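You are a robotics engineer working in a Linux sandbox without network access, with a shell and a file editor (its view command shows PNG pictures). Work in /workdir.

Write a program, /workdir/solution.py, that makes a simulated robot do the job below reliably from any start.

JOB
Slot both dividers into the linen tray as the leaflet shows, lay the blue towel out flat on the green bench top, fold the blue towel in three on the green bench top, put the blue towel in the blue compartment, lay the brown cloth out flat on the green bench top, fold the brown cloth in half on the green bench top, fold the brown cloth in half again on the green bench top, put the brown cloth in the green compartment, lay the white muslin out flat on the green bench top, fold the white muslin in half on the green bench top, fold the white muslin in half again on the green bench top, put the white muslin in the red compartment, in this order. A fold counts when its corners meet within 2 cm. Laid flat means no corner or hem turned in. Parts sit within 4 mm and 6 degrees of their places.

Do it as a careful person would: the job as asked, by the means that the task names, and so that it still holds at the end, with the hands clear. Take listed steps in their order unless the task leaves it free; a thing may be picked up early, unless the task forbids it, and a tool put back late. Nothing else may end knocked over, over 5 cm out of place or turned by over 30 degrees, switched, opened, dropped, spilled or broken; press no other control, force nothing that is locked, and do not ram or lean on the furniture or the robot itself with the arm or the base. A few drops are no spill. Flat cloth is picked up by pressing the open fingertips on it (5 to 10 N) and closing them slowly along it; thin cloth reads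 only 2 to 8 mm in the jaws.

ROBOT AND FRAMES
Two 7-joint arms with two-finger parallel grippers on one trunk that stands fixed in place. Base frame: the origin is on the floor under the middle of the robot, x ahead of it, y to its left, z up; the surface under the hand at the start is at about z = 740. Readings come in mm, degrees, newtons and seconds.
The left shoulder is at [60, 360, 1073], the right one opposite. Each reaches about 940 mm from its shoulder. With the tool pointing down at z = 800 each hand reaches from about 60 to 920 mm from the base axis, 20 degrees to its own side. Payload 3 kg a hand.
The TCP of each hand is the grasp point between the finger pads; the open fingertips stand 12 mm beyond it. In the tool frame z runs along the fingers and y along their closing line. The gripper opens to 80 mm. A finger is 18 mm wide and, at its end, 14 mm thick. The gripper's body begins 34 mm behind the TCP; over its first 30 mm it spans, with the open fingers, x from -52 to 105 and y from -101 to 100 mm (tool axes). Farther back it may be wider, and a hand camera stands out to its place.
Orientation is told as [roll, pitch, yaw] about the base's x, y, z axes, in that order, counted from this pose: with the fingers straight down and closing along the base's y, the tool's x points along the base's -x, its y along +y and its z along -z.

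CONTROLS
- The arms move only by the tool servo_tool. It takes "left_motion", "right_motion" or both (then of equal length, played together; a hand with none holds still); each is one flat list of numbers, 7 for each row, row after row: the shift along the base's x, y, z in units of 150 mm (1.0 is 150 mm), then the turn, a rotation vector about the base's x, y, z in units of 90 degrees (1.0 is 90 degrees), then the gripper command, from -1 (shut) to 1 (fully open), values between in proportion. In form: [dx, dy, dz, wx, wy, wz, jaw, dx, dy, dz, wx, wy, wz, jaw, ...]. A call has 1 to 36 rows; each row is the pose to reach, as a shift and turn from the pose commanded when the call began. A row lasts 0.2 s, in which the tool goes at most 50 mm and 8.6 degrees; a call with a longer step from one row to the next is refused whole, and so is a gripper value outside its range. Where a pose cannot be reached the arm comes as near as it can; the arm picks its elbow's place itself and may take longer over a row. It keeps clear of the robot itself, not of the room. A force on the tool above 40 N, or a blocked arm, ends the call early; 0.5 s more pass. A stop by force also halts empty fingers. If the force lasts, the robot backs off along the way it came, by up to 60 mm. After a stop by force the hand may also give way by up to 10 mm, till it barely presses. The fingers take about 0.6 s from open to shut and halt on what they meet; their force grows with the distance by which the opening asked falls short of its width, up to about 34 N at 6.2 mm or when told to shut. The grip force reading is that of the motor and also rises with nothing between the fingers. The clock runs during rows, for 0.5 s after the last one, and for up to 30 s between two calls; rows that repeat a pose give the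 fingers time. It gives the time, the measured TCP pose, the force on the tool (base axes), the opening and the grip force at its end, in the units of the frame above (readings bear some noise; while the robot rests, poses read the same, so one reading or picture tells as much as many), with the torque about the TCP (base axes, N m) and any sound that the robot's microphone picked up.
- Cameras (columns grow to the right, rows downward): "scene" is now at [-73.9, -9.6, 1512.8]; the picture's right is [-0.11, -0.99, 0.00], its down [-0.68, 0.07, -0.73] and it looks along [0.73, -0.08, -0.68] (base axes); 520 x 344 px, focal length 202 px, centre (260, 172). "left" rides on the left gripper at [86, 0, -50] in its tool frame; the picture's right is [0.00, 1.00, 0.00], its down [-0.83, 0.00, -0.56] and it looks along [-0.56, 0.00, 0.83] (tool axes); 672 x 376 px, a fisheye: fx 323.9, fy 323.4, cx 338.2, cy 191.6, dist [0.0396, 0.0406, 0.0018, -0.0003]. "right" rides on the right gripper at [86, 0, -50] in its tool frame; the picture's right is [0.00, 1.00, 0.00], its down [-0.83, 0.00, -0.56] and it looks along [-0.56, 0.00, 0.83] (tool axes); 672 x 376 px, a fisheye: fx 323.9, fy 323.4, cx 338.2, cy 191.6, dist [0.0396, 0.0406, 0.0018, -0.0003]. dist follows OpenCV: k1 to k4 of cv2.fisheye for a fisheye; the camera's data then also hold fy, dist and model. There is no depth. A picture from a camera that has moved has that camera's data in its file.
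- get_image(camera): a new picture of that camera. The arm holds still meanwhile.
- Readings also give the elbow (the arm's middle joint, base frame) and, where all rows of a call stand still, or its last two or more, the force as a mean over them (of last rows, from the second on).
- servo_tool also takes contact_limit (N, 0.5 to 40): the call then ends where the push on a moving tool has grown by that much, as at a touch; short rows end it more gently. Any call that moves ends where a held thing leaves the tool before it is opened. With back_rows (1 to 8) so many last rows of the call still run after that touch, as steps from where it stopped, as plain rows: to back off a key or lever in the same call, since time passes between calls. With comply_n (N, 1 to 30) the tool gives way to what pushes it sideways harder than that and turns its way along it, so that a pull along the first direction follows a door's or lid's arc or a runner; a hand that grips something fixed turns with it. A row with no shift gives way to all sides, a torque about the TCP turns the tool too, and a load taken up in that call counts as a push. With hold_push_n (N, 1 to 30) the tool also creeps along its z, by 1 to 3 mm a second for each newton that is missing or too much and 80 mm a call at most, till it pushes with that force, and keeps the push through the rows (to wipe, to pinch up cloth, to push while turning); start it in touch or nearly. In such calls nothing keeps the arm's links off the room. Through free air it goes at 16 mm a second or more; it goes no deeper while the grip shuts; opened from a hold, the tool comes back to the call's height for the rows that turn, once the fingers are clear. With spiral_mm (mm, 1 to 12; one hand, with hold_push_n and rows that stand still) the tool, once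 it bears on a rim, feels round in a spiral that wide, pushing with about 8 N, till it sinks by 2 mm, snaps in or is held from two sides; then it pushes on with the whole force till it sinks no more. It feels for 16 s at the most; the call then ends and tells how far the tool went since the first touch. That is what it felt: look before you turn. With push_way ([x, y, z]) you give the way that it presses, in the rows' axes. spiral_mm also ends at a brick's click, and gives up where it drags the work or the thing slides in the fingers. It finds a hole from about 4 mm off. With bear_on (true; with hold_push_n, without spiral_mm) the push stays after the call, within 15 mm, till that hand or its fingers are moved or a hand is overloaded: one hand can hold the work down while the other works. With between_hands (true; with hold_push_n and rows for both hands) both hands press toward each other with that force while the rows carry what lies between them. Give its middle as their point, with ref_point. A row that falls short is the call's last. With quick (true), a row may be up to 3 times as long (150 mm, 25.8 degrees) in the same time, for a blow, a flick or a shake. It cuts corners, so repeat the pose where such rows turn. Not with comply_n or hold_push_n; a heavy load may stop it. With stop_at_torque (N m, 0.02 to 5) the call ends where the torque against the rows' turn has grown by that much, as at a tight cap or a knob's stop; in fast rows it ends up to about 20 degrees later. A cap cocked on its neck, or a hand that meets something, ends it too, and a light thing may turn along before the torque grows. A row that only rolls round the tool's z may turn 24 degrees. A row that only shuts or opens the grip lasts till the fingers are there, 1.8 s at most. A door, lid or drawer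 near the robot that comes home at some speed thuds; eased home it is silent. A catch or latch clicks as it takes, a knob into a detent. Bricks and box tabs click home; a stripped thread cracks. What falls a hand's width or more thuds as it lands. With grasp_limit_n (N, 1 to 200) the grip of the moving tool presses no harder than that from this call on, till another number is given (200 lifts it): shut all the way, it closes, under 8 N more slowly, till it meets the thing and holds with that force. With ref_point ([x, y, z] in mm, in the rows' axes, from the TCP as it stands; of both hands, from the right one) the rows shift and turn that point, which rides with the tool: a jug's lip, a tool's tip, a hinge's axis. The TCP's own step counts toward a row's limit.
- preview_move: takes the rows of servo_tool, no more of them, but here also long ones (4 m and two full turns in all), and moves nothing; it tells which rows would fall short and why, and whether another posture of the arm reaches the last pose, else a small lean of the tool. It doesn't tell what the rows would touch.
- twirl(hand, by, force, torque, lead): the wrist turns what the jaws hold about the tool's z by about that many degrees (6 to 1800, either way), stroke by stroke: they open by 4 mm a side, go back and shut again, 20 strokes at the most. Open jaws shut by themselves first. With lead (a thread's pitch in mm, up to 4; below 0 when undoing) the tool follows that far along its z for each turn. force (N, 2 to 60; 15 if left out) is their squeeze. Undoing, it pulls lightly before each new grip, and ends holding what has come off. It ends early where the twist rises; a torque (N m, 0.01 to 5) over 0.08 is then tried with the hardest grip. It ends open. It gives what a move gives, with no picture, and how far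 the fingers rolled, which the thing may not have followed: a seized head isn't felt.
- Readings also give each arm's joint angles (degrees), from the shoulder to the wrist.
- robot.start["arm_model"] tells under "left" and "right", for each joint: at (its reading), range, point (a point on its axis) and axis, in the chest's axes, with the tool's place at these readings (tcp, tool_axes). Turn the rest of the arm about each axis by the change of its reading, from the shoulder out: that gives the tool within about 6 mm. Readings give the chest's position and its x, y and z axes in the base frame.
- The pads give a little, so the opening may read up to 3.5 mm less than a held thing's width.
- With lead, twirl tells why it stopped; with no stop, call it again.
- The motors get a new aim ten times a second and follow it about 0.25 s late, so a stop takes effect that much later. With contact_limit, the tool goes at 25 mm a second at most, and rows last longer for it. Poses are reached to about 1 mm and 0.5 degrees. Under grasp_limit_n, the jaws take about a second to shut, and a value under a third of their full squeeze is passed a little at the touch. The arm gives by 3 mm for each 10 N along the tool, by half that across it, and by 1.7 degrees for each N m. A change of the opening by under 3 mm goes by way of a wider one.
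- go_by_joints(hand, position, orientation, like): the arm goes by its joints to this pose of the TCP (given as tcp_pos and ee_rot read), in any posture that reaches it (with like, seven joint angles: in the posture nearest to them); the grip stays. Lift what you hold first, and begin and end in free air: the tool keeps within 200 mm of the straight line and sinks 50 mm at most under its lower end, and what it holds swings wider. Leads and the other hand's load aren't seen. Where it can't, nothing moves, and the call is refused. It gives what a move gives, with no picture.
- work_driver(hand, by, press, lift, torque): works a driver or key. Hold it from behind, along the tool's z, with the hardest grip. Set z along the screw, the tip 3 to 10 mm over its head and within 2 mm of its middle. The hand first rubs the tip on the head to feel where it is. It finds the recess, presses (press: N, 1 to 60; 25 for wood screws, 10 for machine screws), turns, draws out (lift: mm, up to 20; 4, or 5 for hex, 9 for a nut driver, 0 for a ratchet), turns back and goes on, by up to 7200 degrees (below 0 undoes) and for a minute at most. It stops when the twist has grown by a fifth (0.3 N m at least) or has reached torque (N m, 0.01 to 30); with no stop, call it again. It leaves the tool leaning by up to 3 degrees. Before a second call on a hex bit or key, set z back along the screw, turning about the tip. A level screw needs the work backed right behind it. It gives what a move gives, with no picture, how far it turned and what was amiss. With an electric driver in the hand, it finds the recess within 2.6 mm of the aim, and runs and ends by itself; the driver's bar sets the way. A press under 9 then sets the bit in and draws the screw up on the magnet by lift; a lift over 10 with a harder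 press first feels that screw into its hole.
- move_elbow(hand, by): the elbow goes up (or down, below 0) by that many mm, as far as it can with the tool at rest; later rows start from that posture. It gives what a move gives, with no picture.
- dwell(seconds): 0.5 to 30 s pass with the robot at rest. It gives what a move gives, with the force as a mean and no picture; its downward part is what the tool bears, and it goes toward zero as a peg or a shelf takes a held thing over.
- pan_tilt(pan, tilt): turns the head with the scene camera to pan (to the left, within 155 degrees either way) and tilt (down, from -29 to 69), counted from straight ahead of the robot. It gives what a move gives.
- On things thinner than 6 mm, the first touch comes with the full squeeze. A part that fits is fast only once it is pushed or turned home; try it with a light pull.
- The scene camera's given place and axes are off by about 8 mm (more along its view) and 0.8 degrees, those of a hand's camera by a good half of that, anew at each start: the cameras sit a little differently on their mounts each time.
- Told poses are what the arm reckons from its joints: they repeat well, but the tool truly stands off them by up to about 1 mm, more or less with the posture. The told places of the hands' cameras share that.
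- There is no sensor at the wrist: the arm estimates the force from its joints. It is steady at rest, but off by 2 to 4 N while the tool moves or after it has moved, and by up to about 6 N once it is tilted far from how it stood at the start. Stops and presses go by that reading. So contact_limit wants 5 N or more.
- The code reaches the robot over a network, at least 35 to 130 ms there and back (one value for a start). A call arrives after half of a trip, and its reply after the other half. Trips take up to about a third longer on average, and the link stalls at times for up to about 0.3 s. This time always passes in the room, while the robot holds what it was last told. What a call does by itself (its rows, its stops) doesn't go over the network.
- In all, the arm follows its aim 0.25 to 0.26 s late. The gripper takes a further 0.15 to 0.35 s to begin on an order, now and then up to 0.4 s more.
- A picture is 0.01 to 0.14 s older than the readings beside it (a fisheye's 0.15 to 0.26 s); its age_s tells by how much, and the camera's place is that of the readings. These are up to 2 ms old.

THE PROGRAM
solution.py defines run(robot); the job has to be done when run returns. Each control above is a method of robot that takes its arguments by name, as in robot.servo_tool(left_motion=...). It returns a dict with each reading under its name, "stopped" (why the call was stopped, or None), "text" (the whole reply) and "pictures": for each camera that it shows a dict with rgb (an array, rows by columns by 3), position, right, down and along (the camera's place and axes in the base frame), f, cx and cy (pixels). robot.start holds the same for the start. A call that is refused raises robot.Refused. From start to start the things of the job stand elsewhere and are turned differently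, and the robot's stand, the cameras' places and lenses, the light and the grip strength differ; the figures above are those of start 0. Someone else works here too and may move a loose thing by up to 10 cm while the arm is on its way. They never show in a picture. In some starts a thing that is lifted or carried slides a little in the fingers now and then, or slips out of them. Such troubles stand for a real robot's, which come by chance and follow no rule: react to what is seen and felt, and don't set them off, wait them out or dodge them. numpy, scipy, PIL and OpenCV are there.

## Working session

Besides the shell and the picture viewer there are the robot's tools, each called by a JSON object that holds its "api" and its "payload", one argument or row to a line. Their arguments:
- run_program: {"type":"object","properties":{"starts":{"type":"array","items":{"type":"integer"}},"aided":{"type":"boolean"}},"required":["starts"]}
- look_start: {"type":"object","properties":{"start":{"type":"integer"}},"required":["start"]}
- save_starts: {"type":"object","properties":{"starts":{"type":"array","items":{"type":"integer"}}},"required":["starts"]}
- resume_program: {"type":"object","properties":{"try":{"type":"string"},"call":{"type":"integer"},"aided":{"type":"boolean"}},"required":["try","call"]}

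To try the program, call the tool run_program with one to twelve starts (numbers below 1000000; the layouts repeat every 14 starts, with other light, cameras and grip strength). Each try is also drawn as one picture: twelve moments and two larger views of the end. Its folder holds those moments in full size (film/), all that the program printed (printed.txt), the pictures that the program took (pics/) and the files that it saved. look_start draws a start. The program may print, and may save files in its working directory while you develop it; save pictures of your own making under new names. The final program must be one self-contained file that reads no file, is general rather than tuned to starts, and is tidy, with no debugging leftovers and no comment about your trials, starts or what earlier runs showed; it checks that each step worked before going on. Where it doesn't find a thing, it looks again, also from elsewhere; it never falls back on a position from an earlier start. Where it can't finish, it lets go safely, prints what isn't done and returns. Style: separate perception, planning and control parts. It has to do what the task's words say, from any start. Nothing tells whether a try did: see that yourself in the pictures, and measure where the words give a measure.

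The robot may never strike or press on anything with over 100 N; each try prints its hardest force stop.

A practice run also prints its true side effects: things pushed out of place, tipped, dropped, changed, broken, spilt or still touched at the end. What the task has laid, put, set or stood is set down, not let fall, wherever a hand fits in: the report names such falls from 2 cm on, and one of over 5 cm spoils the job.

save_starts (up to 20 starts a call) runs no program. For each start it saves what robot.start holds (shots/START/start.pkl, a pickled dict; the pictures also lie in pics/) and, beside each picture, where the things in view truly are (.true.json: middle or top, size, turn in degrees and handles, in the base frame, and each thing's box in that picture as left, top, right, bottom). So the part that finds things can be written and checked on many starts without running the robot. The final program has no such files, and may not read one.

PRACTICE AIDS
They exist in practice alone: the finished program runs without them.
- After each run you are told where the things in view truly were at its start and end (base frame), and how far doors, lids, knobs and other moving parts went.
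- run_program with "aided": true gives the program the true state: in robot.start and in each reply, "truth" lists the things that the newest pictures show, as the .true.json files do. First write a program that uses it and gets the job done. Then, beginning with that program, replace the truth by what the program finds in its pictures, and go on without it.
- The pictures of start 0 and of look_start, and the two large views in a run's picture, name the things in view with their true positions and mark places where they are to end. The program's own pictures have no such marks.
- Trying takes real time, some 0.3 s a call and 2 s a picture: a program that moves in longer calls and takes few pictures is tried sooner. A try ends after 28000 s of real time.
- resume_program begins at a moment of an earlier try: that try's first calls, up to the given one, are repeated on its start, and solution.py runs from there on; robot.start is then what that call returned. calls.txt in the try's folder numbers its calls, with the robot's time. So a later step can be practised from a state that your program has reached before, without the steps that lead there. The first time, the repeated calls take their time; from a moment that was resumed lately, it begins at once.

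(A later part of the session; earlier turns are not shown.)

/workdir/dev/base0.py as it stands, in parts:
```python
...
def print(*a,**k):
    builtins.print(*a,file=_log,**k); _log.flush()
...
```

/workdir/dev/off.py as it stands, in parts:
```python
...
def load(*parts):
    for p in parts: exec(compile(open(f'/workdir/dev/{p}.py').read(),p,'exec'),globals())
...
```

```bash
cd /workdir/dev; cat p3a_pose.py p3b_cloth.py p4a_arms.py
```

```text
# ----------------------------------------------------------------------------------------------
# Planning
# ----------------------------------------------------------------------------------------------

@dataclass(frozen=True, eq=False)
class Pose:
    """A hand's pose and opening.

    At yaw 0 the fingers close along y and the camera is on the robot's side of them. `lean` is
    the level direction in which the fingers point; its length is their angle from the vertical.
    """
    position: np.ndarray
    yaw: float = 0.0
    lean: tuple = (0.0, 0.0)
    opening: float = FULLY_OPEN

    @classmethod
    def from_vector(cls, v):
        return cls(np.array(v[:3]), float(v[3]), np.array(v[4:6]), float(v[6]))

    @classmethod
    def from_axes(cls, position, axes, near_yaw, opening):
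        fingers = axes[:, 2]
        lean = unit(fingers[:2]) * np.degrees(np.arccos(np.clip(-fingers[2], -1, 1)))
        upright = rotation([-lean[1], lean[0], 0.0]) @ axes
        yaw = near_yaw + wrap(bearing(-upright[:, 0]) - near_yaw)
        return cls(np.array(position, float), yaw, lean, opening)

    @property
    def vector(self):
        return np.concatenate([self.position, [self.yaw], self.lean, [self.opening]])

    @property
    def axes(self):
        return rotation([self.lean[1], -self.lean[0], 0]) @ rotation([0, 0, self.yaw]) @ FINGERS_DOWN

    @property
    def xy(self):
        return np.asarray(self.position[:2], float)

    def but(self, **changes):
        return replace(self, **changes)

    def toward(self, other, share):
        return Pose.from_vector(self.vector + share * (other.vector - self.vector))

    def at_z(self, z):
        return self.but(position=at_height(self.position, z))

    def shifted(self, xy=(0.0, 0.0), up=0.0):
        return self.but(position=self.position + np.append(xy, up))


def in_reach(hand, pose, margin=0.0):
    fingers = pose.axes[:, 2]
    to_shoulder = SHOULDER[hand] - pose.position + WRIST_BEHIND_TCP * fingers
    along = to_shoulder @ fingers
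    across = np.linalg.norm(to_shoulder - along * fingers)
    return np.hypot(along, across - WRIST_ASIDE) <= WRIST_REACH - margin


def leant_to_reach(hand, pose, direction=None, most=45.0, margin=0.0):
    """The pose with the least extra lean that brings it within reach, or None."""
    direction = unit(pose.xy - SHOULDER[hand][:2] if direction is None else direction)
    for angle in np.arange(0.0, most + 0.1, 2.5):
        leant = pose.but(lean=pose.lean + angle * direction)
        if in_reach(hand, leant, margin):
            return leant
    return None


def drawn_into_reach(hand, pose):
    """The pose, moved level toward the shoulder as far as need be."""
    step = 5.0 * unit(SHOULDER[hand][:2] - pose.xy)
    moved = (pose.shifted(i * step) for i in range(80))
    return next((p for p in moved if in_reach(hand, p, margin=3.0)), pose)


def yaw_range(hand, xy):
    """The least and the greatest yaw that the wrist allows at a place."""
    return np.sort(bearing(xy - SHOULDER[hand][:2]) + SIDE[hand] * np.array(WRIST_TURN))


def jaw_yaws(hand, xy, yaw):
    """The usable yaws that close the fingers along the same line as `yaw`."""
    low, high = yaw_range(hand, xy)
    return [float(y) for y in wrap(yaw, 180.0) + np.arange(-360, 361, 180) if low <= y <= high]


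def jaw_yaw(hand, xy, yaw, liked):
    return min(jaw_yaws(hand, xy, yaw), key=lambda y: abs(y - liked))


def underside(pose):
    """The corners of the gripper's body on the fingers' side."""
    return pose.position + np.array(GRIPPER_UNDERSIDE) @ pose.axes.T


def clearance(poses):
    """The least distance between the two hands."""
    left, right = (poses[hand].position + HAND_BALLS[:, :3] @ poses[hand].axes.T for hand in HANDS)
    radii = HAND_BALLS[:, 3]
    return (np.linalg.norm(left[:, None] - right, axis=2) - radii[:, None] - radii).min()


def kept_apart(poses, margin=45.0):
    """The two poses, moved away from each other as far as need be."""
    step = 6.0 * unit(poses["left"].xy - poses["right"].xy + [0.0, 1.0])
    for _ in range(40):
        if clearance(poses) >= margin:
            break
        poses = {hand: drawn_into_reach(hand, pose.shifted(SIDE[hand] * step))
                 for hand, pose in poses.items()}
    return poses


def together(steps):
    """A list of poses by hand, as paths by hand."""
    return {hand: [step[hand] for step in steps] for hand in steps[0]}


def route(starts, goals, height):
    """Steps for both hands that keep them apart, and no lower than `height` on the way."""
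    def raised(poses):
        return {hand: drawn_into_reach(hand, pose.at_z(max(pose.position[2], height)))
                for hand, pose in poses.items()}

    first, last = raised(starts), raised(goals)
    way = [{hand: first[hand].toward(last[hand], share).but(opening=goals[hand].opening)
            for hand in HANDS} for share in np.linspace(0, 1, 8)]
    if min(map(clearance, way)) < 45:
        way = [kept_apart(step) for step in way]
    else:
        way = [way[-1]]
    steps = [first] + way + [last, goals]
    return [step for before, step in zip([starts] + steps, steps)
            if any(dist(before[hand].vector, step[hand].vector) > 1 for hand in HANDS)] or [goals]


def camera_pose(place, yaw, tilt):
    """The pose that puts the hand's camera there, looking `tilt` ahead of straight down."""
    pose = Pose(np.zeros(3), yaw, (tilt - CAMERA_SQUINT) * heading(yaw))
    return pose.but(position=np.asarray(place, float) - pose.axes @ CAMERA_IN_TOOL)


def survey_poses(tray, bench):
    """Pairs of poses from which the cameras see the tray and the bench's edges from many sides."""
    left = [((60, -370), 1100, -50, 34), ((100, -270), 1050, 100, 34), ((100, -90), 1050, -75, 34)]
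    right = [((-55, 245), 1030, -80, 34), ((-15, -165), 1040, 90, 29), ((45, 55), 1060, 150, 34)]
    return [{"left": camera_pose(at_height(bench.world(l[0]), l[1]), *l[2:]),
             "right": camera_pose(at_height(tray.world(r[0]), r[1]), *r[2:])}
            for l, r in zip(left[::-1], right)]


def pose_above(xy, height, divider):
    """The right hand's pose for looking straight down, the picture's width along a divider."""
    return camera_pose(at_height(xy, BENCH_Z + height), 90.0 + divider.turn, 5.0)


def pose_beside(tray):
    """The right hand's pose for looking into the tray from over the red compartment's corner."""
    return camera_pose(at_height(tray.world((-130, 160)), BENCH_Z + 330), tray.yaw - 30, 30.0)


def divider_grasp(divider, frame):
    """The right hand's pose for taking a standing divider, or None.

    Where the divider is far, the hand leans across it; the fingers then tip it to their faces.
    """
    yaw = jaw_yaw("right", frame.origin, frame.yaw, 180.0 - divider.turn)
    across = left_of(heading(yaw))
    across *= np.sign(across @ (frame.origin - SHOULDER["right"][:2]))
    grasps = []
    for offset in divider.holds:
        upright = Pose(at_height(frame.origin + offset * heading(yaw), BENCH_Z + 33), yaw, opening=42.0)
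        grasps.append(leant_to_reach("right", upright, across, most=32.5))
    return min(filter(None, grasps), key=lambda grasp: np.linalg.norm(grasp.lean), default=None)


def divider_seat(divider, frame, grasp, tray):
    """The pose in which the divider, taken from `frame` by `grasp`, stands in its slots."""
    yaw = jaw_yaw("right", tray.world(divider.place), tray.yaw + divider.turn, grasp.yaw)
    xy = tray.world(divider.place) + (grasp.xy - frame.origin) @ heading(grasp.yaw) * heading(yaw)
    return Pose(at_height(xy, grasp.position[2] + TRAY_FLOOR_Z - BENCH_Z), yaw, opening=0.0)


def insertion_path(divider, seat, tray):
    """From over the slots to where both ends of the divider are level between the walls.

    The divider is hardly shorter than the gap. So one end is dipped in first and slid along
    till it nudges its wall: the long divider's heavier end, the short one's at the long divider.
    """
    first = unit(tray.origin - seat.xy) @ heading(seat.yaw) > 0
    ahead = heading(seat.yaw) * (1.0 if first else -1.0)
    rim = TRAY_RIM_Z - TRAY_FLOOR_Z + (4.0 if divider.turn else 1.0)
    marks = ((-3.0, rim + 22, 3.2), (-3.0, rim, 3.2), (5.3, rim, 3.2), (2.4, rim, 0.0))
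    return [seat.shifted(along * ahead, up).but(lean=-tilt * ahead) for along, up, tilt in marks]


def overview_poses(middle_y=0.0):
    return {hand: camera_pose((660, middle_y + 150 * SIDE[hand], 1220), 0.0, 18.0) for hand in HANDS}


def waiting_pose(hand):
    """Where a hand keeps out of the other's way."""
    return camera_pose((500, 540 * SIDE[hand], 1200), 0.0, 18.0)


def fingertip_depth(pose):
    """How far the lowest edge of the fingertips lies below the TCP."""
    lean = np.radians(np.linalg.norm(pose.lean))
    return FINGERTIP * np.cos(lean) + 9.0 * np.sin(lean)


def pinch_options(hand, xy, yaw, opening, play=0, floor=BENCH_Z):
    """(Awkwardness, pose) for the ways to set both fingertips on a spot, closing across `yaw`.

    The closing line may be turned by `play` degrees. For far spots the hand leans across it.
    """
    options = []
    for turn in np.arange(-play, play + 1, 15.0):
        for usable in jaw_yaws(hand, xy, yaw + turn):
            ahead = heading(usable) * np.sign(heading(usable) @ (xy - SHOULDER[hand][:2]))
            upright = Pose(at_height(xy, floor + FINGERTIP), usable, opening=opening)
            pose = leant_to_reach(hand, upright, ahead, most=40.0, margin=2.0)
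            if pose:
                pose = pose.at_z(floor + fingertip_depth(pose))
                if underside(pose)[:, 2].min() > floor + 6:
                    options.append((np.linalg.norm(pose.lean) / 25 + abs(turn) / 45, pose))
    return options


def best_pinch(options, liked):
    """Of such options, the pose that is least awkward and needs least turning from `liked`."""
    return min(options, key=lambda o: o[0] + abs(o[1].yaw - liked) / 900, default=(0, None))[1]


def reaching(hand, pose):
    """The pose with the lean that it needs, else moved toward the shoulder; clear of the bench."""
    pose = (leant_to_reach(hand, pose, most=45.0, margin=2.0)
            or drawn_into_reach(hand, pose.but(lean=42.0 * unit(pose.xy - SHOULDER[hand][:2]))))
    return pose.shifted(up=max(BENCH_Z + 7 - underside(pose)[:, 2].min(), 0.0))


@dataclass(frozen=True, eq=False)
class Span:
    """Two hands with a cloth between them. `turn` is the left hand's bearing from the right."""
    middle: np.ndarray
    turn: float
    gap: float
    yaws: np.ndarray

    @classmethod
    def of(cls, poses):
        left, right = poses["left"], poses["right"]
        return cls((left.position + right.position) / 2, 90.0 + wrap(bearing(left.xy - right.xy) - 90.0),
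                   dist(left.xy, right.xy), np.array([left.yaw, right.yaw]))

    def but(self, **changes):
        return replace(self, **changes)

    def at(self, x, y, height):
        return self.but(middle=np.array([x, y, BENCH_Z + height]))

    def toward(self, other, share):
        return Span(*(a + share * (b - a) for a, b in zip(vars(self).values(), vars(other).values())))

    def upright(self):
        half = np.append(heading(self.turn) * self.gap / 2, 0.0)
        return {hand: Pose(self.middle + SIDE[hand] * half, yaw, opening=0.0)
                for hand, yaw in zip(HANDS, self.yaws)}

    def poses(self):
        return {hand: reaching(hand, pose) for hand, pose in self.upright().items()}


def corner_pinches(hand, tip, way):
    """(Awkwardness, pose, the hem's bearing) for pinching up the hem that leaves a tip one way round."""
    hem, angle = tip.edges[way], np.radians(np.clip(tip.angle, 50, 130))
    along = np.clip((18 + 20 * np.cos(angle)) / np.sin(angle), 8, 36)
    xy = tip.xy - 3.0 * tip.inward + along * hem + 20.0 * way * left_of(hem)
    return pinch_options(hand, xy, bearing(hem), 44.0, play=45)


@dataclass(frozen=True, eq=False)
class HemGrip:
    """A pinch for each hand at the ends of a hem. `side` is 1 if the cloth lies before the hem."""
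    pinches: dict
    side: float
    awkwardness: float

    @classmethod
    def plan(cls, tips, middle):
        """Plan for a tip in each hand, of a cloth with this middle; None if the hands cannot."""
        apart = tips["left"].xy - tips["right"].xy
        turn = 90.0 + wrap(bearing(apart) - 90.0)
        if not -15 < turn < 195:
            return None
        side = 1.0 if (middle - tips["right"].xy) @ left_of(apart) > 0 else -1.0
        options = []
        for hand in HANDS:
            way, chord = -side * SIDE[hand], turn - 90.0 - 90.0 * SIDE[hand]
            outward = chord + wrap(bearing(tips[hand].edges[way]) - chord)
            options.append([(cost, pose) for cost, pose in corner_pinches(hand, tips[hand], way)
                            if abs(pose.yaw - outward) < 50])
        grips = [cls(dict(zip(HANDS, (left, right))), side, a + b)
                 for (a, left), (b, right) in itertools.product(*options)]
        grips.sort(key=lambda grip: grip.awkwardness)
        return next((grip for grip in grips if clearance(grip.pinches) > 8), None)


def level_span(xy, height, turn, gap):
    """A span whose fingers close across it, with the cameras on the outer sides."""
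    return Span(at_height(xy, BENCH_Z + height), turn, gap, np.array([turn - 180.0, turn]))


def lifting_path(pinches, hanging):
    """From the pinches to a span from which the cloth hangs."""
    start = Span.of(pinches)
    raised = start.at(*start.middle[:2], 130)
    clear = {hand: pose.shifted(up=45).but(opening=0.0) for hand, pose in pinches.items()}
    return [clear] + [raised.toward(hanging, share).poses() for share in np.linspace(0, 1, 6)]


def laying_path(ends, way, drop, extra=30.0, recline=0.0):
    """Brush the lower hem of a hanging cloth on the bench, then draw the cloth out to `ends`."""
    marks = [(drop + extra + 20, drop + 14, 0.0)]
    marks += [((drop + extra - 10) * (1 - share), (drop - 12) * (1 - share) ** 0.9, share)
              for share in np.linspace(0, 1, 7)]
    return [{hand: reaching(hand, end.shifted(-behind * way).but(lean=end.lean - share * recline * way)
                            .at_z(max(BENCH_Z + FINGERTIP + height, end.position[2])))
             for hand, end in ends.items()} for behind, height, share in marks]


# ----------------------------------------------------------------------------------------------
# Control
# ----------------------------------------------------------------------------------------------

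# Paces, as the most mm and degrees in one row
FAST, BRISK, GENTLE, SLOW, CREEP = (90.0, 16.0), (46.0, 8.0), (25.0, 6.0), (12.0, 4.0), (3.0, 1.2)
ROWS_PER_CALL = 36


class Setback(Exception):
    """A try at a step went wrong; the step may be tried again."""


class GiveUp(Exception):
    """A step cannot be done."""


class Arms:
    """Moves the hands, and keeps their poses and readings."""

    def __init__(self, robot):
        self.robot = robot
        self.pose = {hand: Pose(np.zeros(3), 70.0, opening=min(robot.start[f"{hand}_grip_width"],
                                                               FULLY_OPEN)) for hand in HANDS}
        self._read(robot.start, self.pose)

    def _read(self, reply, asked):
        self.readings = reply
        for hand, pose in {**self.pose, **asked}.items():
            turn = Rotation.from_euler("xyz", reply[f"{hand}_ee_rot"], degrees=True).as_matrix()
            self.pose[hand] = Pose.from_axes(reply[f"{hand}_tcp_pos"], turn @ FINGERS_DOWN,
                                             pose.yaw, pose.opening)

    def width(self, hand):
        return self.readings[f"{hand}_grip_width"]

    def squeeze(self, hand):
        return self.readings[f"{hand}_finger_force"]

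    def _rows(self, paths, pace, settle):
        """The paths cut into rows: an array of rows by hands by pose vectors."""
        last, rows = np.array([self.pose[hand].vector for hand in paths]), []
        for poses in zip(*paths.values()):
            goal = np.array([pose.vector for pose in poses])
            last[:, 6] = goal[:, 6]
            change = goal - last
            shift = np.linalg.norm(change[:, :3], axis=1).max()
            turn = np.linalg.norm(change[:, 3:6], axis=1).max() * 1.02
            count = max(int(np.ceil(max(shift / pace[0], turn / pace[1]))), 1)
            rows += [last + change * (i + 1) / count for i in range(count)]
            last = goal
        return np.array(rows + [last] * settle)

    def _motion(self, hand, vectors):
        start, numbers = self.pose[hand], []
        for pose in map(Pose.from_vector, vectors):
            turn = Rotation.from_matrix(pose.axes @ start.axes.T).as_rotvec(degrees=True)
            numbers += [*(pose.position - start.position) / 150, *turn / 90,
                        np.clip(2 * pose.opening / FULLY_OPEN - 1, -1, 1)]
        return [float(n) for n in numbers]

    def follow(self, paths, pace=BRISK, settle=0, **options):
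        """Lead hands through their lists of poses together. Gives why they stopped, or None."""
        rows = self._rows(paths, pace, settle)
        if pace is FAST:
            options["quick"] = True
        while len(rows):
            turned = np.abs(rows[:, :, 3] - [self.pose[hand].yaw for hand in paths]).max(axis=1)
            count = min([ROWS_PER_CALL, len(rows), *np.flatnonzero(turned > 160)[:1] + 1])
            part, rows = rows[:count], rows[count:]
            motions = {f"{hand}_motion": self._motion(hand, part[:, i]) for i, hand in enumerate(paths)}
            reply = self.robot.servo_tool(**motions, **options)
            self._read(reply, {hand: Pose.from_vector(part[-1, i]) for i, hand in enumerate(paths)})
            if reply["stopped"]:
                return reply["stopped"]
            if len(rows) and any(dist(self.pose[hand].vector[:6], part[-1, i, :6]) > 15
                                 for i, hand in enumerate(paths)):
                return "a hand fell short on its way"
        return None

    def go(self, paths, pace=BRISK, settle=0):
        """Like follow, for moves that should meet nothing and arrive."""
        stopped = self.follow(paths, pace, settle)
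        if stopped:
            raise Setback(stopped)
        for hand, path in paths.items():
            if dist(self.pose[hand].position, path[-1].position) > 12:
                raise Setback(f"the {hand} hand fell short")

    def set_openings(self, openings):
        """Work the fingers where the hands stand; `openings` gives each hand's successive widths."""
        return self.follow({hand: [self.pose[hand].but(opening=w) for w in widths]
                            for hand, widths in openings.items()})

    def shut(self, hands):
        """Shut the fingers hard. Where they stall, easing off a little frees them."""
        self.set_openings({hand: [0.0] for hand in hands})
        for _ in range(2):
            weak = [hand for hand in hands if self.squeeze(hand) < 15 and self.width(hand) > 0.5]
            if weak:
                self.set_openings({hand: [self.width(hand) + 1.5, 0.0] for hand in weak})

    def travel(self, goals, height=BENCH_Z + 150):
        """Take empty hands to their goals, going no lower than `height` between them."""
        self.go(together(route(dict(self.pose), {**self.pose, **goals}, height)), FAST, settle=2)

    def let_go(self):
        """Open the hands where they are and raise them."""
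        low = {hand: pose for hand, pose in self.pose.items() if pose.position[2] < BENCH_Z + 140}
        self.follow({hand: [pose.shifted(up=3).but(opening=max(pose.opening, 40.0))] * 2
                     for hand, pose in self.pose.items()})
        if low:
            self.follow({hand: [self.pose[hand].at_z(BENCH_Z + 150)] for hand in low})


class Eyes:
    """Takes the hand cameras' pictures."""

    def __init__(self, robot, arms):
        self.robot, self.arms = robot, arms
        self.cameras = {hand: Camera() for hand in HANDS}

    def view(self, hand):
        picture = self.robot.get_image(camera=hand)["pictures"][hand]
        return View(picture, self.cameras[hand], self.arms.width(hand))

    def views_from(self, poses):
        self.arms.travel({hand: drawn_into_reach(hand, pose) for hand, pose in poses.items()})
        return {hand: self.view(hand) for hand in poses}
```

```bash
cd /workdir/dev; cat p5a_job.py harness.py e_lib.py e_h.py
```

```text
# ----------------------------------------------------------------------------------------------
# The job
# ----------------------------------------------------------------------------------------------

class Workplace:
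    """The robot, and where the bench and the tray stand."""

    def __init__(self, robot):
        self.arms = Arms(robot)
        self.eyes = Eyes(robot, self.arms)
        self.tray = self.bench = self.clear_spot = None

    def survey(self):
        """Find the bench and the tray, and learn how the cameras sit on the hands."""
        for x, aside, tilt in ((600, 0, 20), (520, 120, 28), (600, -120, 20)):
            first = self.eyes.views_from({"left": camera_pose((x, 200 + aside, 1200), 0, tilt),
                                          "right": camera_pose((x, -400 - aside, 1200), 0, tilt)})
            for hand, view in first.items():
                self.eyes.cameras[hand].learn_cast(view)
            tray, bench = spot_tray(first["right"]), spot_bench(first["left"])
            if tray and bench:
                break
        else:
            raise GiveUp("the tray or the bench is not to be seen")
        views = list(first.values())
        for poses in survey_poses(tray, bench):
            views += self.eyes.views_from(poses).values()
        self.tray, self.bench, error = calibrate(views, list(self.eyes.cameras.values()), tray, bench)
        log("survey", self.tray, self.bench, error, [c.mount for c in self.eyes.cameras.values()])  # DEV
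        __import__("pickle").dump((self.tray.__dict__, self.bench.__dict__, {h: c.__dict__ for h, c in self.eyes.cameras.items()}), open("cal.pkl", "wb"))  # DEV
        if error > 1.0:
            raise Setback("the views of the tray do not agree")

    def view_from(self, pose):
        return self.eyes.views_from({"right": pose})["right"]

    def look_at_tray(self, pose):
        """Bring the tray's frame up to date, and give the view."""
        view = self.view_from(pose)
        tray = fit_frame(self.tray, lambda frame, search: match_tray(view, frame, search), 60)
        if tray is None:
            wide = self.view_from(camera_pose(at_height(self.tray.origin, BENCH_Z + 430), 180.0, 5.0))
            self.tray = find_tray(wide) or self.tray
            view = self.view_from(pose)
            tray = fit_frame(self.tray, lambda frame, search: match_tray(view, frame, search), 30)
        self.tray = tray or self.tray
        log("tray", self.tray, truth("linen tray"))  # DEV
        return view


def persist(step, tries, recover):
    """Run a step till it meets no setback."""
    for _ in range(tries):
        try:
            return step()
        except Setback as setback:
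            last = setback
            log("SETBACK", setback)  # DEV
            recover()
    raise GiveUp(str(last))


class DividerWork:
    """Takes one divider from the bench and slots it into the tray."""

    def __init__(self, place, divider):
        self.place, self.arms, self.divider = place, place.arms, divider
        self.handled, self.heights = False, itertools.cycle((240, 275))

    def run(self):
        persist(self.try_once, 6, self.arms.let_go)

    def is_seated(self):
        place = self.place
        return sits_in_slots(place.look_at_tray(pose_beside(place.tray)), self.divider, place.tray)

    def try_once(self):
        place, divider = self.place, self.divider
        if self.handled and self.is_seated():
            return
        rough = self.search()
        place.look_at_tray(pose_above(place.tray.world(divider.place), 240, divider))
        view = place.view_from(pose_above(rough.origin, next(self.heights), divider))
        frame = find_divider(view, divider, place.tray, place.bench)
        log("fine", frame, truth(self.divider.name))  # DEV
        if frame is None:
            raise Setback(f"the {divider.name} is no longer where it was")
        place.clear_spot = place.clear_spot or frame
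        self.handled = True
        self.insert(frame, self.take(frame))
        if not self.is_seated():
            raise Setback(f"the {divider.name} does not sit in its slots")
        log("SEATED", truth(divider.name))  # DEV

    def search(self):
        place = self.place
        for local in ((30 + self.divider.turn, 300), (100, 500), (-50, 330), (100, 700)):
            view = place.view_from(pose_above(place.tray.world(local), 380, self.divider))
            rough = spot_divider([view], self.divider, place.tray, place.bench)
            log("rough", rough)  # DEV
            if rough:
                return rough
        raise Setback(f"the {self.divider.name} is not to be seen standing on the bench")

    def take(self, frame):
        grasp = divider_grasp(self.divider, frame)
        if grasp is None:
            raise GiveUp(f"the {self.divider.name} is out of reach")
        above = grasp.but(position=grasp.position - 50 * grasp.axes[:, 2])
        self.arms.travel({"right": above}, BENCH_Z + 100)
        if self.arms.follow({"right": [grasp]}, GENTLE, settle=1, contact_limit=15):
            raise Setback(f"the fingers came down on something beside the {self.divider.name}")
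        self.arms.shut(["right"])
        if not 6 < self.arms.width("right") < 13:
            raise Setback(f"the fingers missed the {self.divider.name}")
        return grasp.but(opening=0.0)

    def insert(self, frame, grasp):
        arms, tray = self.arms, self.place.tray
        seat = divider_seat(self.divider, frame, grasp, tray)
        over, *entering = insertion_path(self.divider, seat, tray)
        lifted = grasp.but(position=grasp.position - 20 * grasp.axes[:, 2]).at_z(over.position[2])
        arms.go({"right": [lifted, over]}, settle=1)
        arms.follow({"right": entering}, CREEP, settle=1, contact_limit=14)
        log("entered", arms.pose["right"].position - entering[-1].position)  # DEV

        def short():
            return arms.pose["right"].position[2] > seat.position[2] + 4

        arms.follow({"right": [entering[-1].at_z(seat.position[2] - 8)]}, SLOW, contact_limit=8)
        log("sunk", arms.pose["right"].position - seat.position)  # DEV
        if short():
            arms.follow({"right": [arms.pose["right"]]}, settle=3, hold_push_n=12, spiral_mm=4)
            log("spiral", arms.pose["right"].position - seat.position)  # DEV
        if short():
            self.put_back(over.position[2] + 10, grasp.position[2])
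            raise Setback(f"the {self.divider.name} did not find its slots")
        arms.set_openings({"right": [36.0]})
        arms.go({"right": [arms.pose["right"].shifted(up=60)]})

    def put_back(self, clear, standing):
        """Stand the divider where the long one stood; pressing it down also levels it."""
        arms, spot = self.arms, self.place.clear_spot
        yaw = jaw_yaw("right", spot.origin, spot.yaw, arms.pose["right"].yaw)
        back = drawn_into_reach("right", Pose(at_height(spot.origin, standing), yaw, opening=0.0))
        arms.go({"right": [arms.pose["right"].at_z(clear), back.at_z(clear), back.shifted(up=28)]})
        arms.follow({"right": [back.shifted(up=-6)]}, SLOW, contact_limit=18)
import builtins, time as _time, traceback
_log = open('log.txt', 'w'); _T = {}; _S = dict(n=0, t=0.0, w=_time.time())
np.set_printoptions(precision=1, suppress=True, linewidth=220)
def log(*a):
    builtins.print(f"[{_S['n']:3d} {_S['t']:5.0f}s w{_time.time()-_S['w']:5.0f}]", *a, file=_log); _log.flush()
def truth(name, key=None):
    t = _T.get(name)
    if t is None: return None
    if key: return np.array(t[key])
    if 'own_corners' in t: return (np.array(t['own_corners']).astype(int).tolist(), t.get('lies_open'), t.get('top_z'))
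    return {k: t[k] for k in ('centre', 'yaw', 'tilt') if k in t}
class Spy:
    def __init__(s, r): s._r = r; s.start = r.start; s.Refused = r.Refused; s._t(r.start)
    def _t(s, r):
        tr = r.get('truth')
        if tr is not None:
            for t in (tr['things'] if isinstance(tr, dict) else tr): _T[t['name']] = t
    def __getattr__(s, name):
        f = getattr(s._r, name)
        def g(**k):
            try: r = f(**k)
            except s.Refused as e:
                log('REFUSED', name, e); raise
            _S['n'] += 1; s._t(r)
            if name == 'get_image':
                if _T: builtins.print(_S['n'], k['camera'], __import__('json').dumps({n: t for n, t in _T.items() if 'own_corners' in t or 'divider' in n}), file=_tl); _tl.flush()
            elif 't' in r:
                _S['t'] = r['t']
                hs = [h for h in HANDS if h + '_motion' in k]
                builtins.print(f"   . {_S['n']:3d} {r['t']:6.1f}", name if name != 'servo_tool' else len(k[hs[0] + '_motion']) // 7, {a: b for a, b in k.items() if 'motion' not in a} or '',
                    *[f"{h[0]}{np.array(r[h+'_tcp_pos'])}{np.array(r[h+'_ee_rot']).round()} F{np.array(r[h+'_ft_force']).round()} w{r[h+'_grip_width']} g{r[h+'_finger_force']:.0f}" for h in hs], ('STOP ' + r['stopped'][:110]) if r['stopped'] else '', file=_log); _log.flush()
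            return r
        return g
_tl = open('truth.txt', 'w')
def run(robot):
    try: main(Spy(robot))
    except Exception:
        log(traceback.format_exc()); builtins.print(traceback.format_exc()[-600:])
    log('END')
LAYOUT=[(500.5,125.8),(649.6,164.5),(479.3,75.6),(406.3,58.1),(554.2,154.3),(605.7,121.4),(549.4,37.2),(477.4,80.9),(623.3,107.9),(582.6,138.3),(481.6,61.6),(532.2,137.7),(480.0,70.7),(406.4,56.1)]
def layout(robot): return int(np.argmin([dist(robot.start['left_tcp_pos'][:2],q) for q in LAYOUT]))
X,Y=np.eye(2)
def scene(p,name,tag=''):
    p.eyes.robot.get_image(camera='scene'); log(tag,truth(name))
def middle_y(p): return Y0
def look(p,cloth,tag='LOOK'):
    V=list(p.eyes.views_from(overview_poses(middle_y(p))).values())
    o=find_cloth(V,cloth.colour,p.tray,p.bench)
    if o is None: log(tag,'none',truth(cloth.name)); return None
    f,s=o.box(); log(tag,cloth.colour,'area %.2f'%(o.area/np.prod(cloth.size)),'box',f.origin,round(f.yaw),s,truth(cloth.name))
    return o
def press(p,grips,push=7,above=4):
    a=p.arms; goals={h:waiting_pose(h) for h in HANDS}
    goals.update({h:g.shifted(up=65) for h,g in grips.items()})
    a.travel(goals,BENCH_Z+130)
    st=a.follow({h:[g.shifted(up=above)] for h,g in grips.items()},GENTLE)
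    if st: log('descent',st[:80])
    a.follow({h:[a.pose[h]] for h in grips},settle=2,hold_push_n=push,push_way=[0,0,-1])
def pinch(p,grips,push=7,above=4):
    a=p.arms; press(p,grips,push,above); a.shut(list(grips))
    log('pinch',{h:(a.width(h),a.pose[h].position,round(g.yaw),round(np.linalg.norm(g.lean))) for h,g in grips.items()})
    return all(a.width(h)>0.8 for h in grips)
def release(p,hands,op=40,away=(0,0)):
    a=p.arms
    a.follow({h:[a.pose[h].but(opening=op).at_z(max(a.pose[h].position[2],BENCH_Z+fingertip_depth(a.pose[h])+4))] for h in hands})
    a.go({h:[drawn_into_reach(h,a.pose[h].shifted(away,up=70))] for h in hands})
def feasible(p,paths):
    a=p.arms; rows=a._rows(paths,(400,60),0)
    r=a.robot.preview_move(**{h+'_motion':a._motion(h,rows[:,i]) for i,h in enumerate(paths)})
    ok='fall short' not in r['text']
    if not ok: log('preview',r['text'][:240].replace('\n',' '))
    return ok
def label(cloth,tip):
    K=truth(cloth.name,'own_corners'); d=np.linalg.norm(K[:,:2]-tip.xy,axis=1); i=int(np.argmin(d))
    return i if d[i]<14 and K[i][2]<765 else None
def spread(p,cloth,grip):
    a=p.arms; y0=middle_y(p); L,W=cloth.size
    if not pinch(p,grip.pinches): release(p,HANDS); return None
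    s=level_span((640,y0+40),L+25,90.,Span.of(a.pose).gap-12)
    a.go(together(lifting_path(dict(a.pose),s)),settle=1)
    st=a.follow(together([s.but(gap=np.hypot(L,W)).poses()]),SLOW,contact_limit=6)
    gap=Span.of(a.pose).gap; log('taut',round(s.gap),'->',round(gap),[a.width(h) for h in HANDS],'side',grip.side); gap-=6
    scene(p,cloth.name,'hang')
    short=L>W and abs(gap+36-W)<30; drop=(W if abs(gap+36-L)<30 else L if short else W+20*(L>W))-50
    if short:
        turn=180.; way=Y*grip.side; end=np.array([552+W/2,y0-10+grip.side*(L/2-30)])
        a.go(together([s.but(gap=gap).toward(level_span((end[0],y0),L+25,turn,gap),f).poses() for f in np.linspace(0,1,6)]))
    else:
        turn=90.; way=X*grip.side; end=np.array([min(600+drop+25,890) if grip.side>0 else 580,y0])
    a.go(together(laying_path(level_span(end,30,turn,gap).upright(),way,drop)),(35,8))
    release(p,HANDS,away=way*15); return way
def edge_pinch(h,xy,u,op,liked=0):
    return best_pinch(pinch_options(h,xy,bearing(u),op),liked) or best_pinch(pinch_options(h,xy,bearing(u),op,play=90),liked)
def axes_of(o,toward):
    f,s=o.box(); k=int(np.argmax([heading(f.yaw+90*i)@toward for i in range(4)])); u=heading(f.yaw+90*k)
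    return f.origin,u,left_of(u),s[k%2],s[1-k%2]
def slide(p,xy,u,shift,turn=0.,op=76,push=6,hand=None):
    a=p.arms; h=hand or ('left' if xy[1]+shift[1]/2>0 else 'right')
    far=max((xy,xy+shift),key=lambda q:dist(q,SHOULDER[h][:2]))
    g=edge_pinch(h,far,u,op,-turn/2)
    if g is None: log('slide out of reach'); return
    g=g.shifted(xy-far); press(p,{h:g},push)
    st=a.follow({h:[a.pose[h].shifted(shift).but(yaw=a.pose[h].yaw+turn)]},(10,4),hold_push_n=push,push_way=[0,0,-1])
    if st: log('slide',st[:90])
    a.go({h:[a.pose[h].shifted(up=60)]})
def draw_out(p,o,way,by):
    c,u,v,L,W=axes_of(o,way); slide(p,c+u*(L/2-28),u,u*by)
def turned_in(cloth,o):
    f,s=o.box(); K=truth(cloth.name,'own_corners'); return np.linalg.norm(np.abs(f.local(K))-s/2,axis=1).max()
def is_flat(cloth,o): return truth(cloth.name,'lies_open')>0.9 and turned_in(cloth,o)<20
def unfold(p,cloth,tries=5):
    o=look(p,cloth); missed=[]
    for k in range(tries):
        try:
            T=[t for t in o.tips() if t.angle<140 and t.xy[0]>548]; lab={t:label(cloth,t) for t in T}
            log('tips',[(t.xy.astype(int).tolist(),lab[t]) for t in T if lab[t] is not None],len(T)); opts=[]
            for l,r in itertools.permutations(T,2):
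                i,j=lab[l],lab[r]; n=(i is not None)+(j is not None)
                v=(1.0 if (i-j)%2 else 0.3) if n==2 else 0.2*n+0.1*(140-max(l.angle,r.angle))/50+dist(l.xy,r.xy)/3000
                g=HemGrip.plan({'left':l,'right':r},o.middle)
                if g: opts.append((v-0.05*g.awkwardness-0.3*sum(dist(t.xy,m)<25 for m in missed for t in (l,r)),g,(i,j),(l,r)))
            opts.sort(key=lambda x:-x[0]); way=None
            for v,g,info,tt in opts[:6]:
                if not feasible(p,together([{h:x.shifted(up=120) for h,x in g.pinches.items()},g.pinches])): continue
                log('ACT pair',info,round(v,2)); way=spread(p,cloth,g)
                missed=[] if way is not None else missed+[t.xy for h,t in zip(HANDS,tt)]
                break
            o=look(p,cloth)
            if way is not None and truth(cloth.name,'lies_open')>0.68 and turned_in(cloth,o)<70:
                draw_out(p,o,-way,55); o=look(p,cloth)
                if not is_flat(cloth,o) or truth(cloth.name,'lies_open')<0.95:
                    side=Y*np.sign(middle_y(p)-o.middle[1]) if way[0] else X; draw_out(p,o,side,40); o=look(p,cloth)
            if is_flat(cloth,o): log('FLAT after',k+1); return o
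        except Setback as e:
            log('SETBACK',e); p.arms.let_go(); o=look(p,cloth)
    return o if truth(cloth.name,'lies_open')>0.8 else None
def carry_heap(p,cloth,h,xy,height,z):
    o=look(p,cloth); a=p.arms
    pinch(p,{h:best_pinch(pinch_options(h,o.middle-[15,0],0,60,play=90),0)},above=12); q=a.pose[h].but(opening=0.0)
    f=lambda xy,z: reaching(h,q.but(position=at_height(xy,z),lean=(0,0),yaw=0.0))
    a.go({h:[q.shifted(up=60),f(q.xy,height),f(xy+[-40,0],height),f(xy,z)]}); release(p,[h],60)
def edge_x(p,y): return p.bench.world([-BENCH_RIM,p.bench.local([540,y])[1]])[0]
def to_near_edge(p,cloth,o,inset,tag='LOOK',tol=5,op=76):
    for _ in range(3):
        c,u,v,L,W=axes_of(o,-X); m=c+u*L/2; turn=wrap(p.bench.yaw+180-bearing(u)); goal=np.array([edge_x(p,m[1])+inset,m[1]])
        log('edge',m-goal,round(turn))
        if abs(m[0]-goal[0])<tol and abs(turn)<4+tol/5: break
        k=max(28,14-inset); slide(p,m-u*k,u,goal+k*X-(m-u*k),turn,op); o=look(p,cloth,tag)
    return o
Y0=0.0
def cams(p,name,tag,hands=HANDS):
    for h in hands: p.eyes.view(h)
    scene(p,name,tag)
def true_box(cloth):
    m,s,t=cv2.minAreaRect(truth(cloth.name,'own_corners')[:,:2].astype(np.float32)); return np.array(m)
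def ridge(p,name,G,way,drop,shift,lean=20,z=28,push=7,stretch=0,extra=30):
    a=p.arms; H=list(G)
    if not pinch(p,G,push=push): log('MISSED')
    out={h:(unit(G[h].xy-np.mean([g.xy for g in G.values()],0))*stretch if len(H)>1 else 0*X) for h in H}
    E={h:a.pose[h].shifted(shift+out[h]).at_z(BENCH_Z+z).but(lean=np.array(G[h].lean),opening=0.0) for h in H}
    S=laying_path(E,way,drop,extra,lean); up={h:reaching(h,a.pose[h].shifted(out[h]).at_z(S[0][h].position[2])) for h in H}
    a.go(together([up]),GENTLE); cams(p,name,'up')
    a.go(together(S),GENTLE); cams(p,name,'down'); release(p,H,30,way*10)
def sides(c,u,v,W,at,op,ins=18):
    return {h:edge_pinch(h,c+u*at+SIDE[h]*v*(W/2-ins),v,op,-90*SIDE[h]) for h in HANDS}

def close_sides(c,u,v,W,at,op,ins=12,lean=20):
    G=sides(c,u,v,W,at,op,ins+4.4); G={h:g.but(lean=-SIDE[h]*v*lean) for h,g in G.items()}
    return {h:g.at_z(BENCH_Z+fingertip_depth(g)) for h,g in G.items()}
def stow_centre(p,cloth,o,axis,op=76):
    a=p.arms; name=cloth.name; c,u,v,L,W=axes_of(o,axis); G=edge_pinch('right',c+u*13,v,op,60)
    pinch(p,{'right':G},push=9,above=12); q=a.pose['right']
    a.go({'right':[q.shifted(up=110)]},GENTLE); cams(p,name,'lifted',['right'])
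    t=p.tray.world(cloth.place)+q.xy-c; e=reaching('right',q.but(position=at_height(t,TRAY_FLOOR_Z+20),lean=(0,0)))
    a.go({'right':[reaching('right',e.at_z(870))]},(40,8)); a.go({'right':[e]},SLOW); cams(p,name,'in',['right']); release(p,['right'],60)
    p.view_from(pose_above(p.tray.world((0,cloth.place[1]*0.6)),300,DIVIDERS[0])); log('STOWED',truth(cloth.name),p.tray.world(cloth.place))

def pitched(h,pos,pitch,inward,op,yaw0=0.):
    """fingers pointing `pitch` ahead of straight down, closing in that plane, toed in"""
    ax=rotation([0,0,yaw0])@rotation([0,-pitch,0])@Pose(np.zeros(3),-90.*SIDE[h],-SIDE[h]*Y*inward).axes
    return Pose.from_axes(pos,ax,-90.*SIDE[h],op)
def overhang(p,cloth,o,y,out=26,tag='FOLD0'):
    c,u,v,L,W=axes_of(o,X); m=c-u*L/2; goal=np.array([edge_x(p,y)-out,y]); k=out+16
    slide(p,m+u*k,u,goal+(k-2)*X-(m+u*k),wrap(p.bench.yaw-bearing(u)),hand='right')
    o=look(p,cloth,tag); c,u,v,_,W=axes_of(o,X); return c,u,v,L,W,c[0]+_/2
def clamp(p,name,ys,inward=0.,z=741.5):
    a=p.arms; back=15.5+inward*0.13
    P=lambda h,dx,dz,pitch=90:pitched(h,np.array([edge_x(p,ys[h])-back+dx,ys[h],z+dz]),pitch,inward,60.,p.bench.yaw)
    goals={h:waiting_pose(h) for h in HANDS}; goals.update({h:P(h,-40,150,70).shifted(Y*SIDE[h]*inward*2) for h in ys})
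    a.travel(goals); Q={h:[P(h,-42,20),P(h,-38,0),P(h,-14,0)] for h in ys}; feasible(p,Q); a.go(Q)
    st=a.follow({h:[P(h,1.5,0)] for h in ys},SLOW,contact_limit=10)
    a.shut(list(ys)); log('clamp',st and st[:50],{h:(a.width(h),a.pose[h].position-P(h,0,0).position) for h in ys},truth(name))
    return {h:a.pose[h].position for h in ys}
def turn_over(p,name,S,end_x,inward=0.,recline=12,z=28):
    a=p.arms; P=[]
    def at(h,x,zz,pitch):
        for k in np.arange(pitch,95,2.):
            q=pitched(h,np.array([x,S[h][1],zz]),k,inward,0.,p.bench.yaw)
            if in_reach(h,q,2): break
        return q
    P=[{h:at(h,S[h][0]+2,765,90) for h in S}]
    for f in np.linspace(0,1,13)[2:]:
        P.append({h:at(h,S[h][0]+(end_x-S[h][0])*(1-np.cos(np.pi*f))/2,742+(z-2)*f+0.38*(end_x-S[h][0])*max(np.sin(np.pi*f),0)**0.8,np.interp(f,[0,0.12,0.55,0.85,1],[90,84,15,-recline,-recline])) for h in S})
    feasible(p,together(P[::2])); a.go(together(P),(25,8)); cams(p,name,'down',list(S))
    a.follow({h:[a.pose[h].but(opening=26.)] for h in S})
    a.follow({h:[reaching(h,a.pose[h].shifted(X*8,up=14)),reaching(h,a.pose[h].shifted(X*10,up=70))] for h in S},GENTLE)
def stow_over(p,cloth,S,length,recline=35):
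    a=p.arms; name=cloth.name; t=p.tray.world(cloth.place); u=heading(p.tray.yaw); x,y,_=S['right']; h='right'
    Q=lambda xy,z,k:pitched(h,at_height(xy,z),k,0,0.,p.tray.yaw)
    a.go({h:[Q([x,y],765,90),Q([x+25,y],740+length*0.7,75),Q([x+length*0.5,y],800+length,60)]},(25,8)); cams(p,name,'lifted',[h])
    end=t-u*(length/2-14); D=length-20
    P=[Q(end+u*D*f,z,k) for f,z,k in ((0.95,800+length,55),(0.95,746+length-8,55),(0.75,746+length-32,52),(0.4,746+length*0.5,45),(0,795,recline))]
    feasible(p,{h:P}); a.go({h:P[:1]},(40,8)); a.go({h:P[1:]},GENTLE); cams(p,name,'in',[h])
    a.follow({h:[a.pose[h].but(opening=24.)]}); a.follow({h:[a.pose[h].shifted(-u*8,up=16),a.pose[h].shifted(-u*14,up=90)]},GENTLE)
    p.view_from(pose_above(p.tray.world((0,cloth.place[1]*0.6)),300,DIVIDERS[0])); log('STOWED',truth(cloth.name),p.tray.world(cloth.place))
def main(robot):
    p,run=resumed(robot); cloth=CLOTHS[1]; name=cloth.name; scene(p,name)
    c=true_box(cloth); slide(p,c+[0,105],Y,np.array([700,-20])-c)
    o=look(p,cloth); c,u,v,L,W,far=overhang(p,cloth,o,-20)
    turn_over(p,name,clamp(p,name,{h:c[1]+SIDE[h]*(W/2-24) for h in HANDS}),far-24)
    o=look(p,cloth,'FOLD1'); c,u,v,L,W=axes_of(o,Y)
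    slide(p,c,u,np.array([700,0])-c,-bearing(u)*1.06,hand='right')
    o=look(p,cloth,'FOLD1'); c,u,v,L,W,far=overhang(p,cloth,o,0,tag='FOLD1')
    turn_over(p,name,clamp(p,name,{h:c[1]+SIDE[h]*(W/2-16) for h in HANDS},20,742.5),far-26,20,recline=8)
    o=look(p,cloth,'FOLD2'); c,u,v,L,W,far=overhang(p,cloth,o,-60,tag='FOLD2')
    stow_over(p,cloth,clamp(p,name,{'right':c[1]},0,744),L)
```

```bash
cd /workdir; ls shots | head -30; python3 - <<'E'
import json,glob
for f in sorted(glob.glob('shots/6/*.true.json')+glob.glob('shots/6/pics/*.true.json'))[:1]:
    t=json.load(open(f)); 
    for x in (t['things'] if isinstance(t,dict) else t): print({k:v for k,v in x.items() if k!='box'})
E
cat dev/e_cal.py | cut -c1-400; grep -n "clamp" -A3 runs/015_start9/log.txt | cut -c1-250 | head -30; grep -B5 clamp runs/015_start9/log.txt | cut -c1-250 | head
```

```text
0
1
10
11
12
13
2
3
4
5
6
7
8
9
{'name': 'long divider', 'centre': [764.0, -382.0, 761.0], 'size': [22.0, 354.0, 42.0], 'yaw': -92.0, 'tilt': 0, 'foot_top_z': [740.0, 782.0]}
{'name': 'short divider', 'centre': [856.0, -245.0, 761.0], 'size': [10.0, 171.0, 42.0], 'yaw': 2.0, 'tilt': 0, 'foot_top_z': [740.0, 782.0]}
{'name': 'blue towel', 'centre': [674.0, -221.0, 760.0], 'corners': [[748.0, -128.0, 741.0], [558.0, -215.0, 753.0], [600.0, -332.0, 751.0], [773.0, -281.0, 741.0]], 'top_z': 797.0, 'own_corners': [[748.0, -128.0, 741.0], [649.0, -179.0, 741.0], [621.0, -246.0, 788.0], [773.0, -281.0, 741.0]], 'lies_open': 0.25}
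{'name': 'green bench top', 'top': [913.0, -245.0, 740.0], 'size': [1190.0, 760.0], 'yaw': -90.0}
{'name': 'blue compartment', 'top': [756.0, -716.0, 746.0], 'size': [173.0, 356.0], 'yaw': -90.0}
{'name': 'brown cloth', 'centre': [731.0, 2.0, 755.0], 'corners': [[806.0, 67.0, 741.0], [662.0, 82.0, 762.0], [660.0, -75.0, 755.0], [830.0, -86.0, 741.0]], 'top_z': 790.0, 'own_corners': [[795.0, 43.0, 741.0], [662.0, 82.0, 762.0], [634.0, 1.0, 741.0], [830.0, -86.0, 741.0]], 'lies_open': 0.36}
{'name': 'green compartment', 'top': [847.0, -533.0, 746.0], 'size': [173.0, 173.0], 'yaw': -90.0}
{'name': 'white muslin', 'centre': [729.0, 286.0, 755.0], 'corners': [[800.0, 347.0, 755.0], [590.0, 276.0, 741.0], [648.0, 204.0, 750.0], [794.0, 214.0, 741.0]], 'top_z': 788.0, 'own_corners': [[780.0, 300.0, 741.0], [715.0, 338.0, 741.0], [590.0, 276.0, 741.0], [794.0, 214.0, 741.0]], 'lies_open': 0.31}
{'name': 'red compartment', 'top': [664.0, -533.0, 746.0], 'size': [173.0, 173.0], 'yaw': -90.0}
CAL={'015_start6': ({'origin': [755.8767645765693, -624.1503459182752], 'yaw': -0.11431469214899745}, {'origin': [541.32390465297, 342.9522147123879], 'yaw': -0.09407371841756888}, {'left': {'mount': [1.2182441660308454, 1.1447855068692643, 6.83000882023309, 0.11005108297214308, -0.01963698575190253, 0.10571115698372129, 0.08514387260084813, -0.1669629854244277], 'bench_chroma': [-0.15040111541748
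def resumed(robot):
    run=min(CAL,key=lambda r:min(abs(t-robot.start['t']) for t in CAL[r][3])+(0 if HINT is None else 9*(HINT(robot) not in r)))
    t,b,c,_=CAL[run]; p=Workplace(robot)
    A=lambda d:{k:(np.array(v) if isinstance(v,list) else v) for k,v in d.items()}
    p.tray=Frame(**A(t)); p.bench=Frame(**A(b))
    for h in c: p.eyes.cameras[h].__dict__.update(A(c[h]))
    for h in HANDS: p.arms.pose[h]=p.arms.pose[h].but(yaw=wrap(p.arms.pose[h].yaw+60*SIDE[h])-60*SIDE[h])
    __import__("pickle").dump((p.tray.__dict__, p.bench.__dict__, {h: c.__dict__ for h, c in p.eyes.cameras.items()}), open("cal.pkl", "wb"))
    log('RESUMED',run,robot.start['t']); return p,run
HINT=None
```

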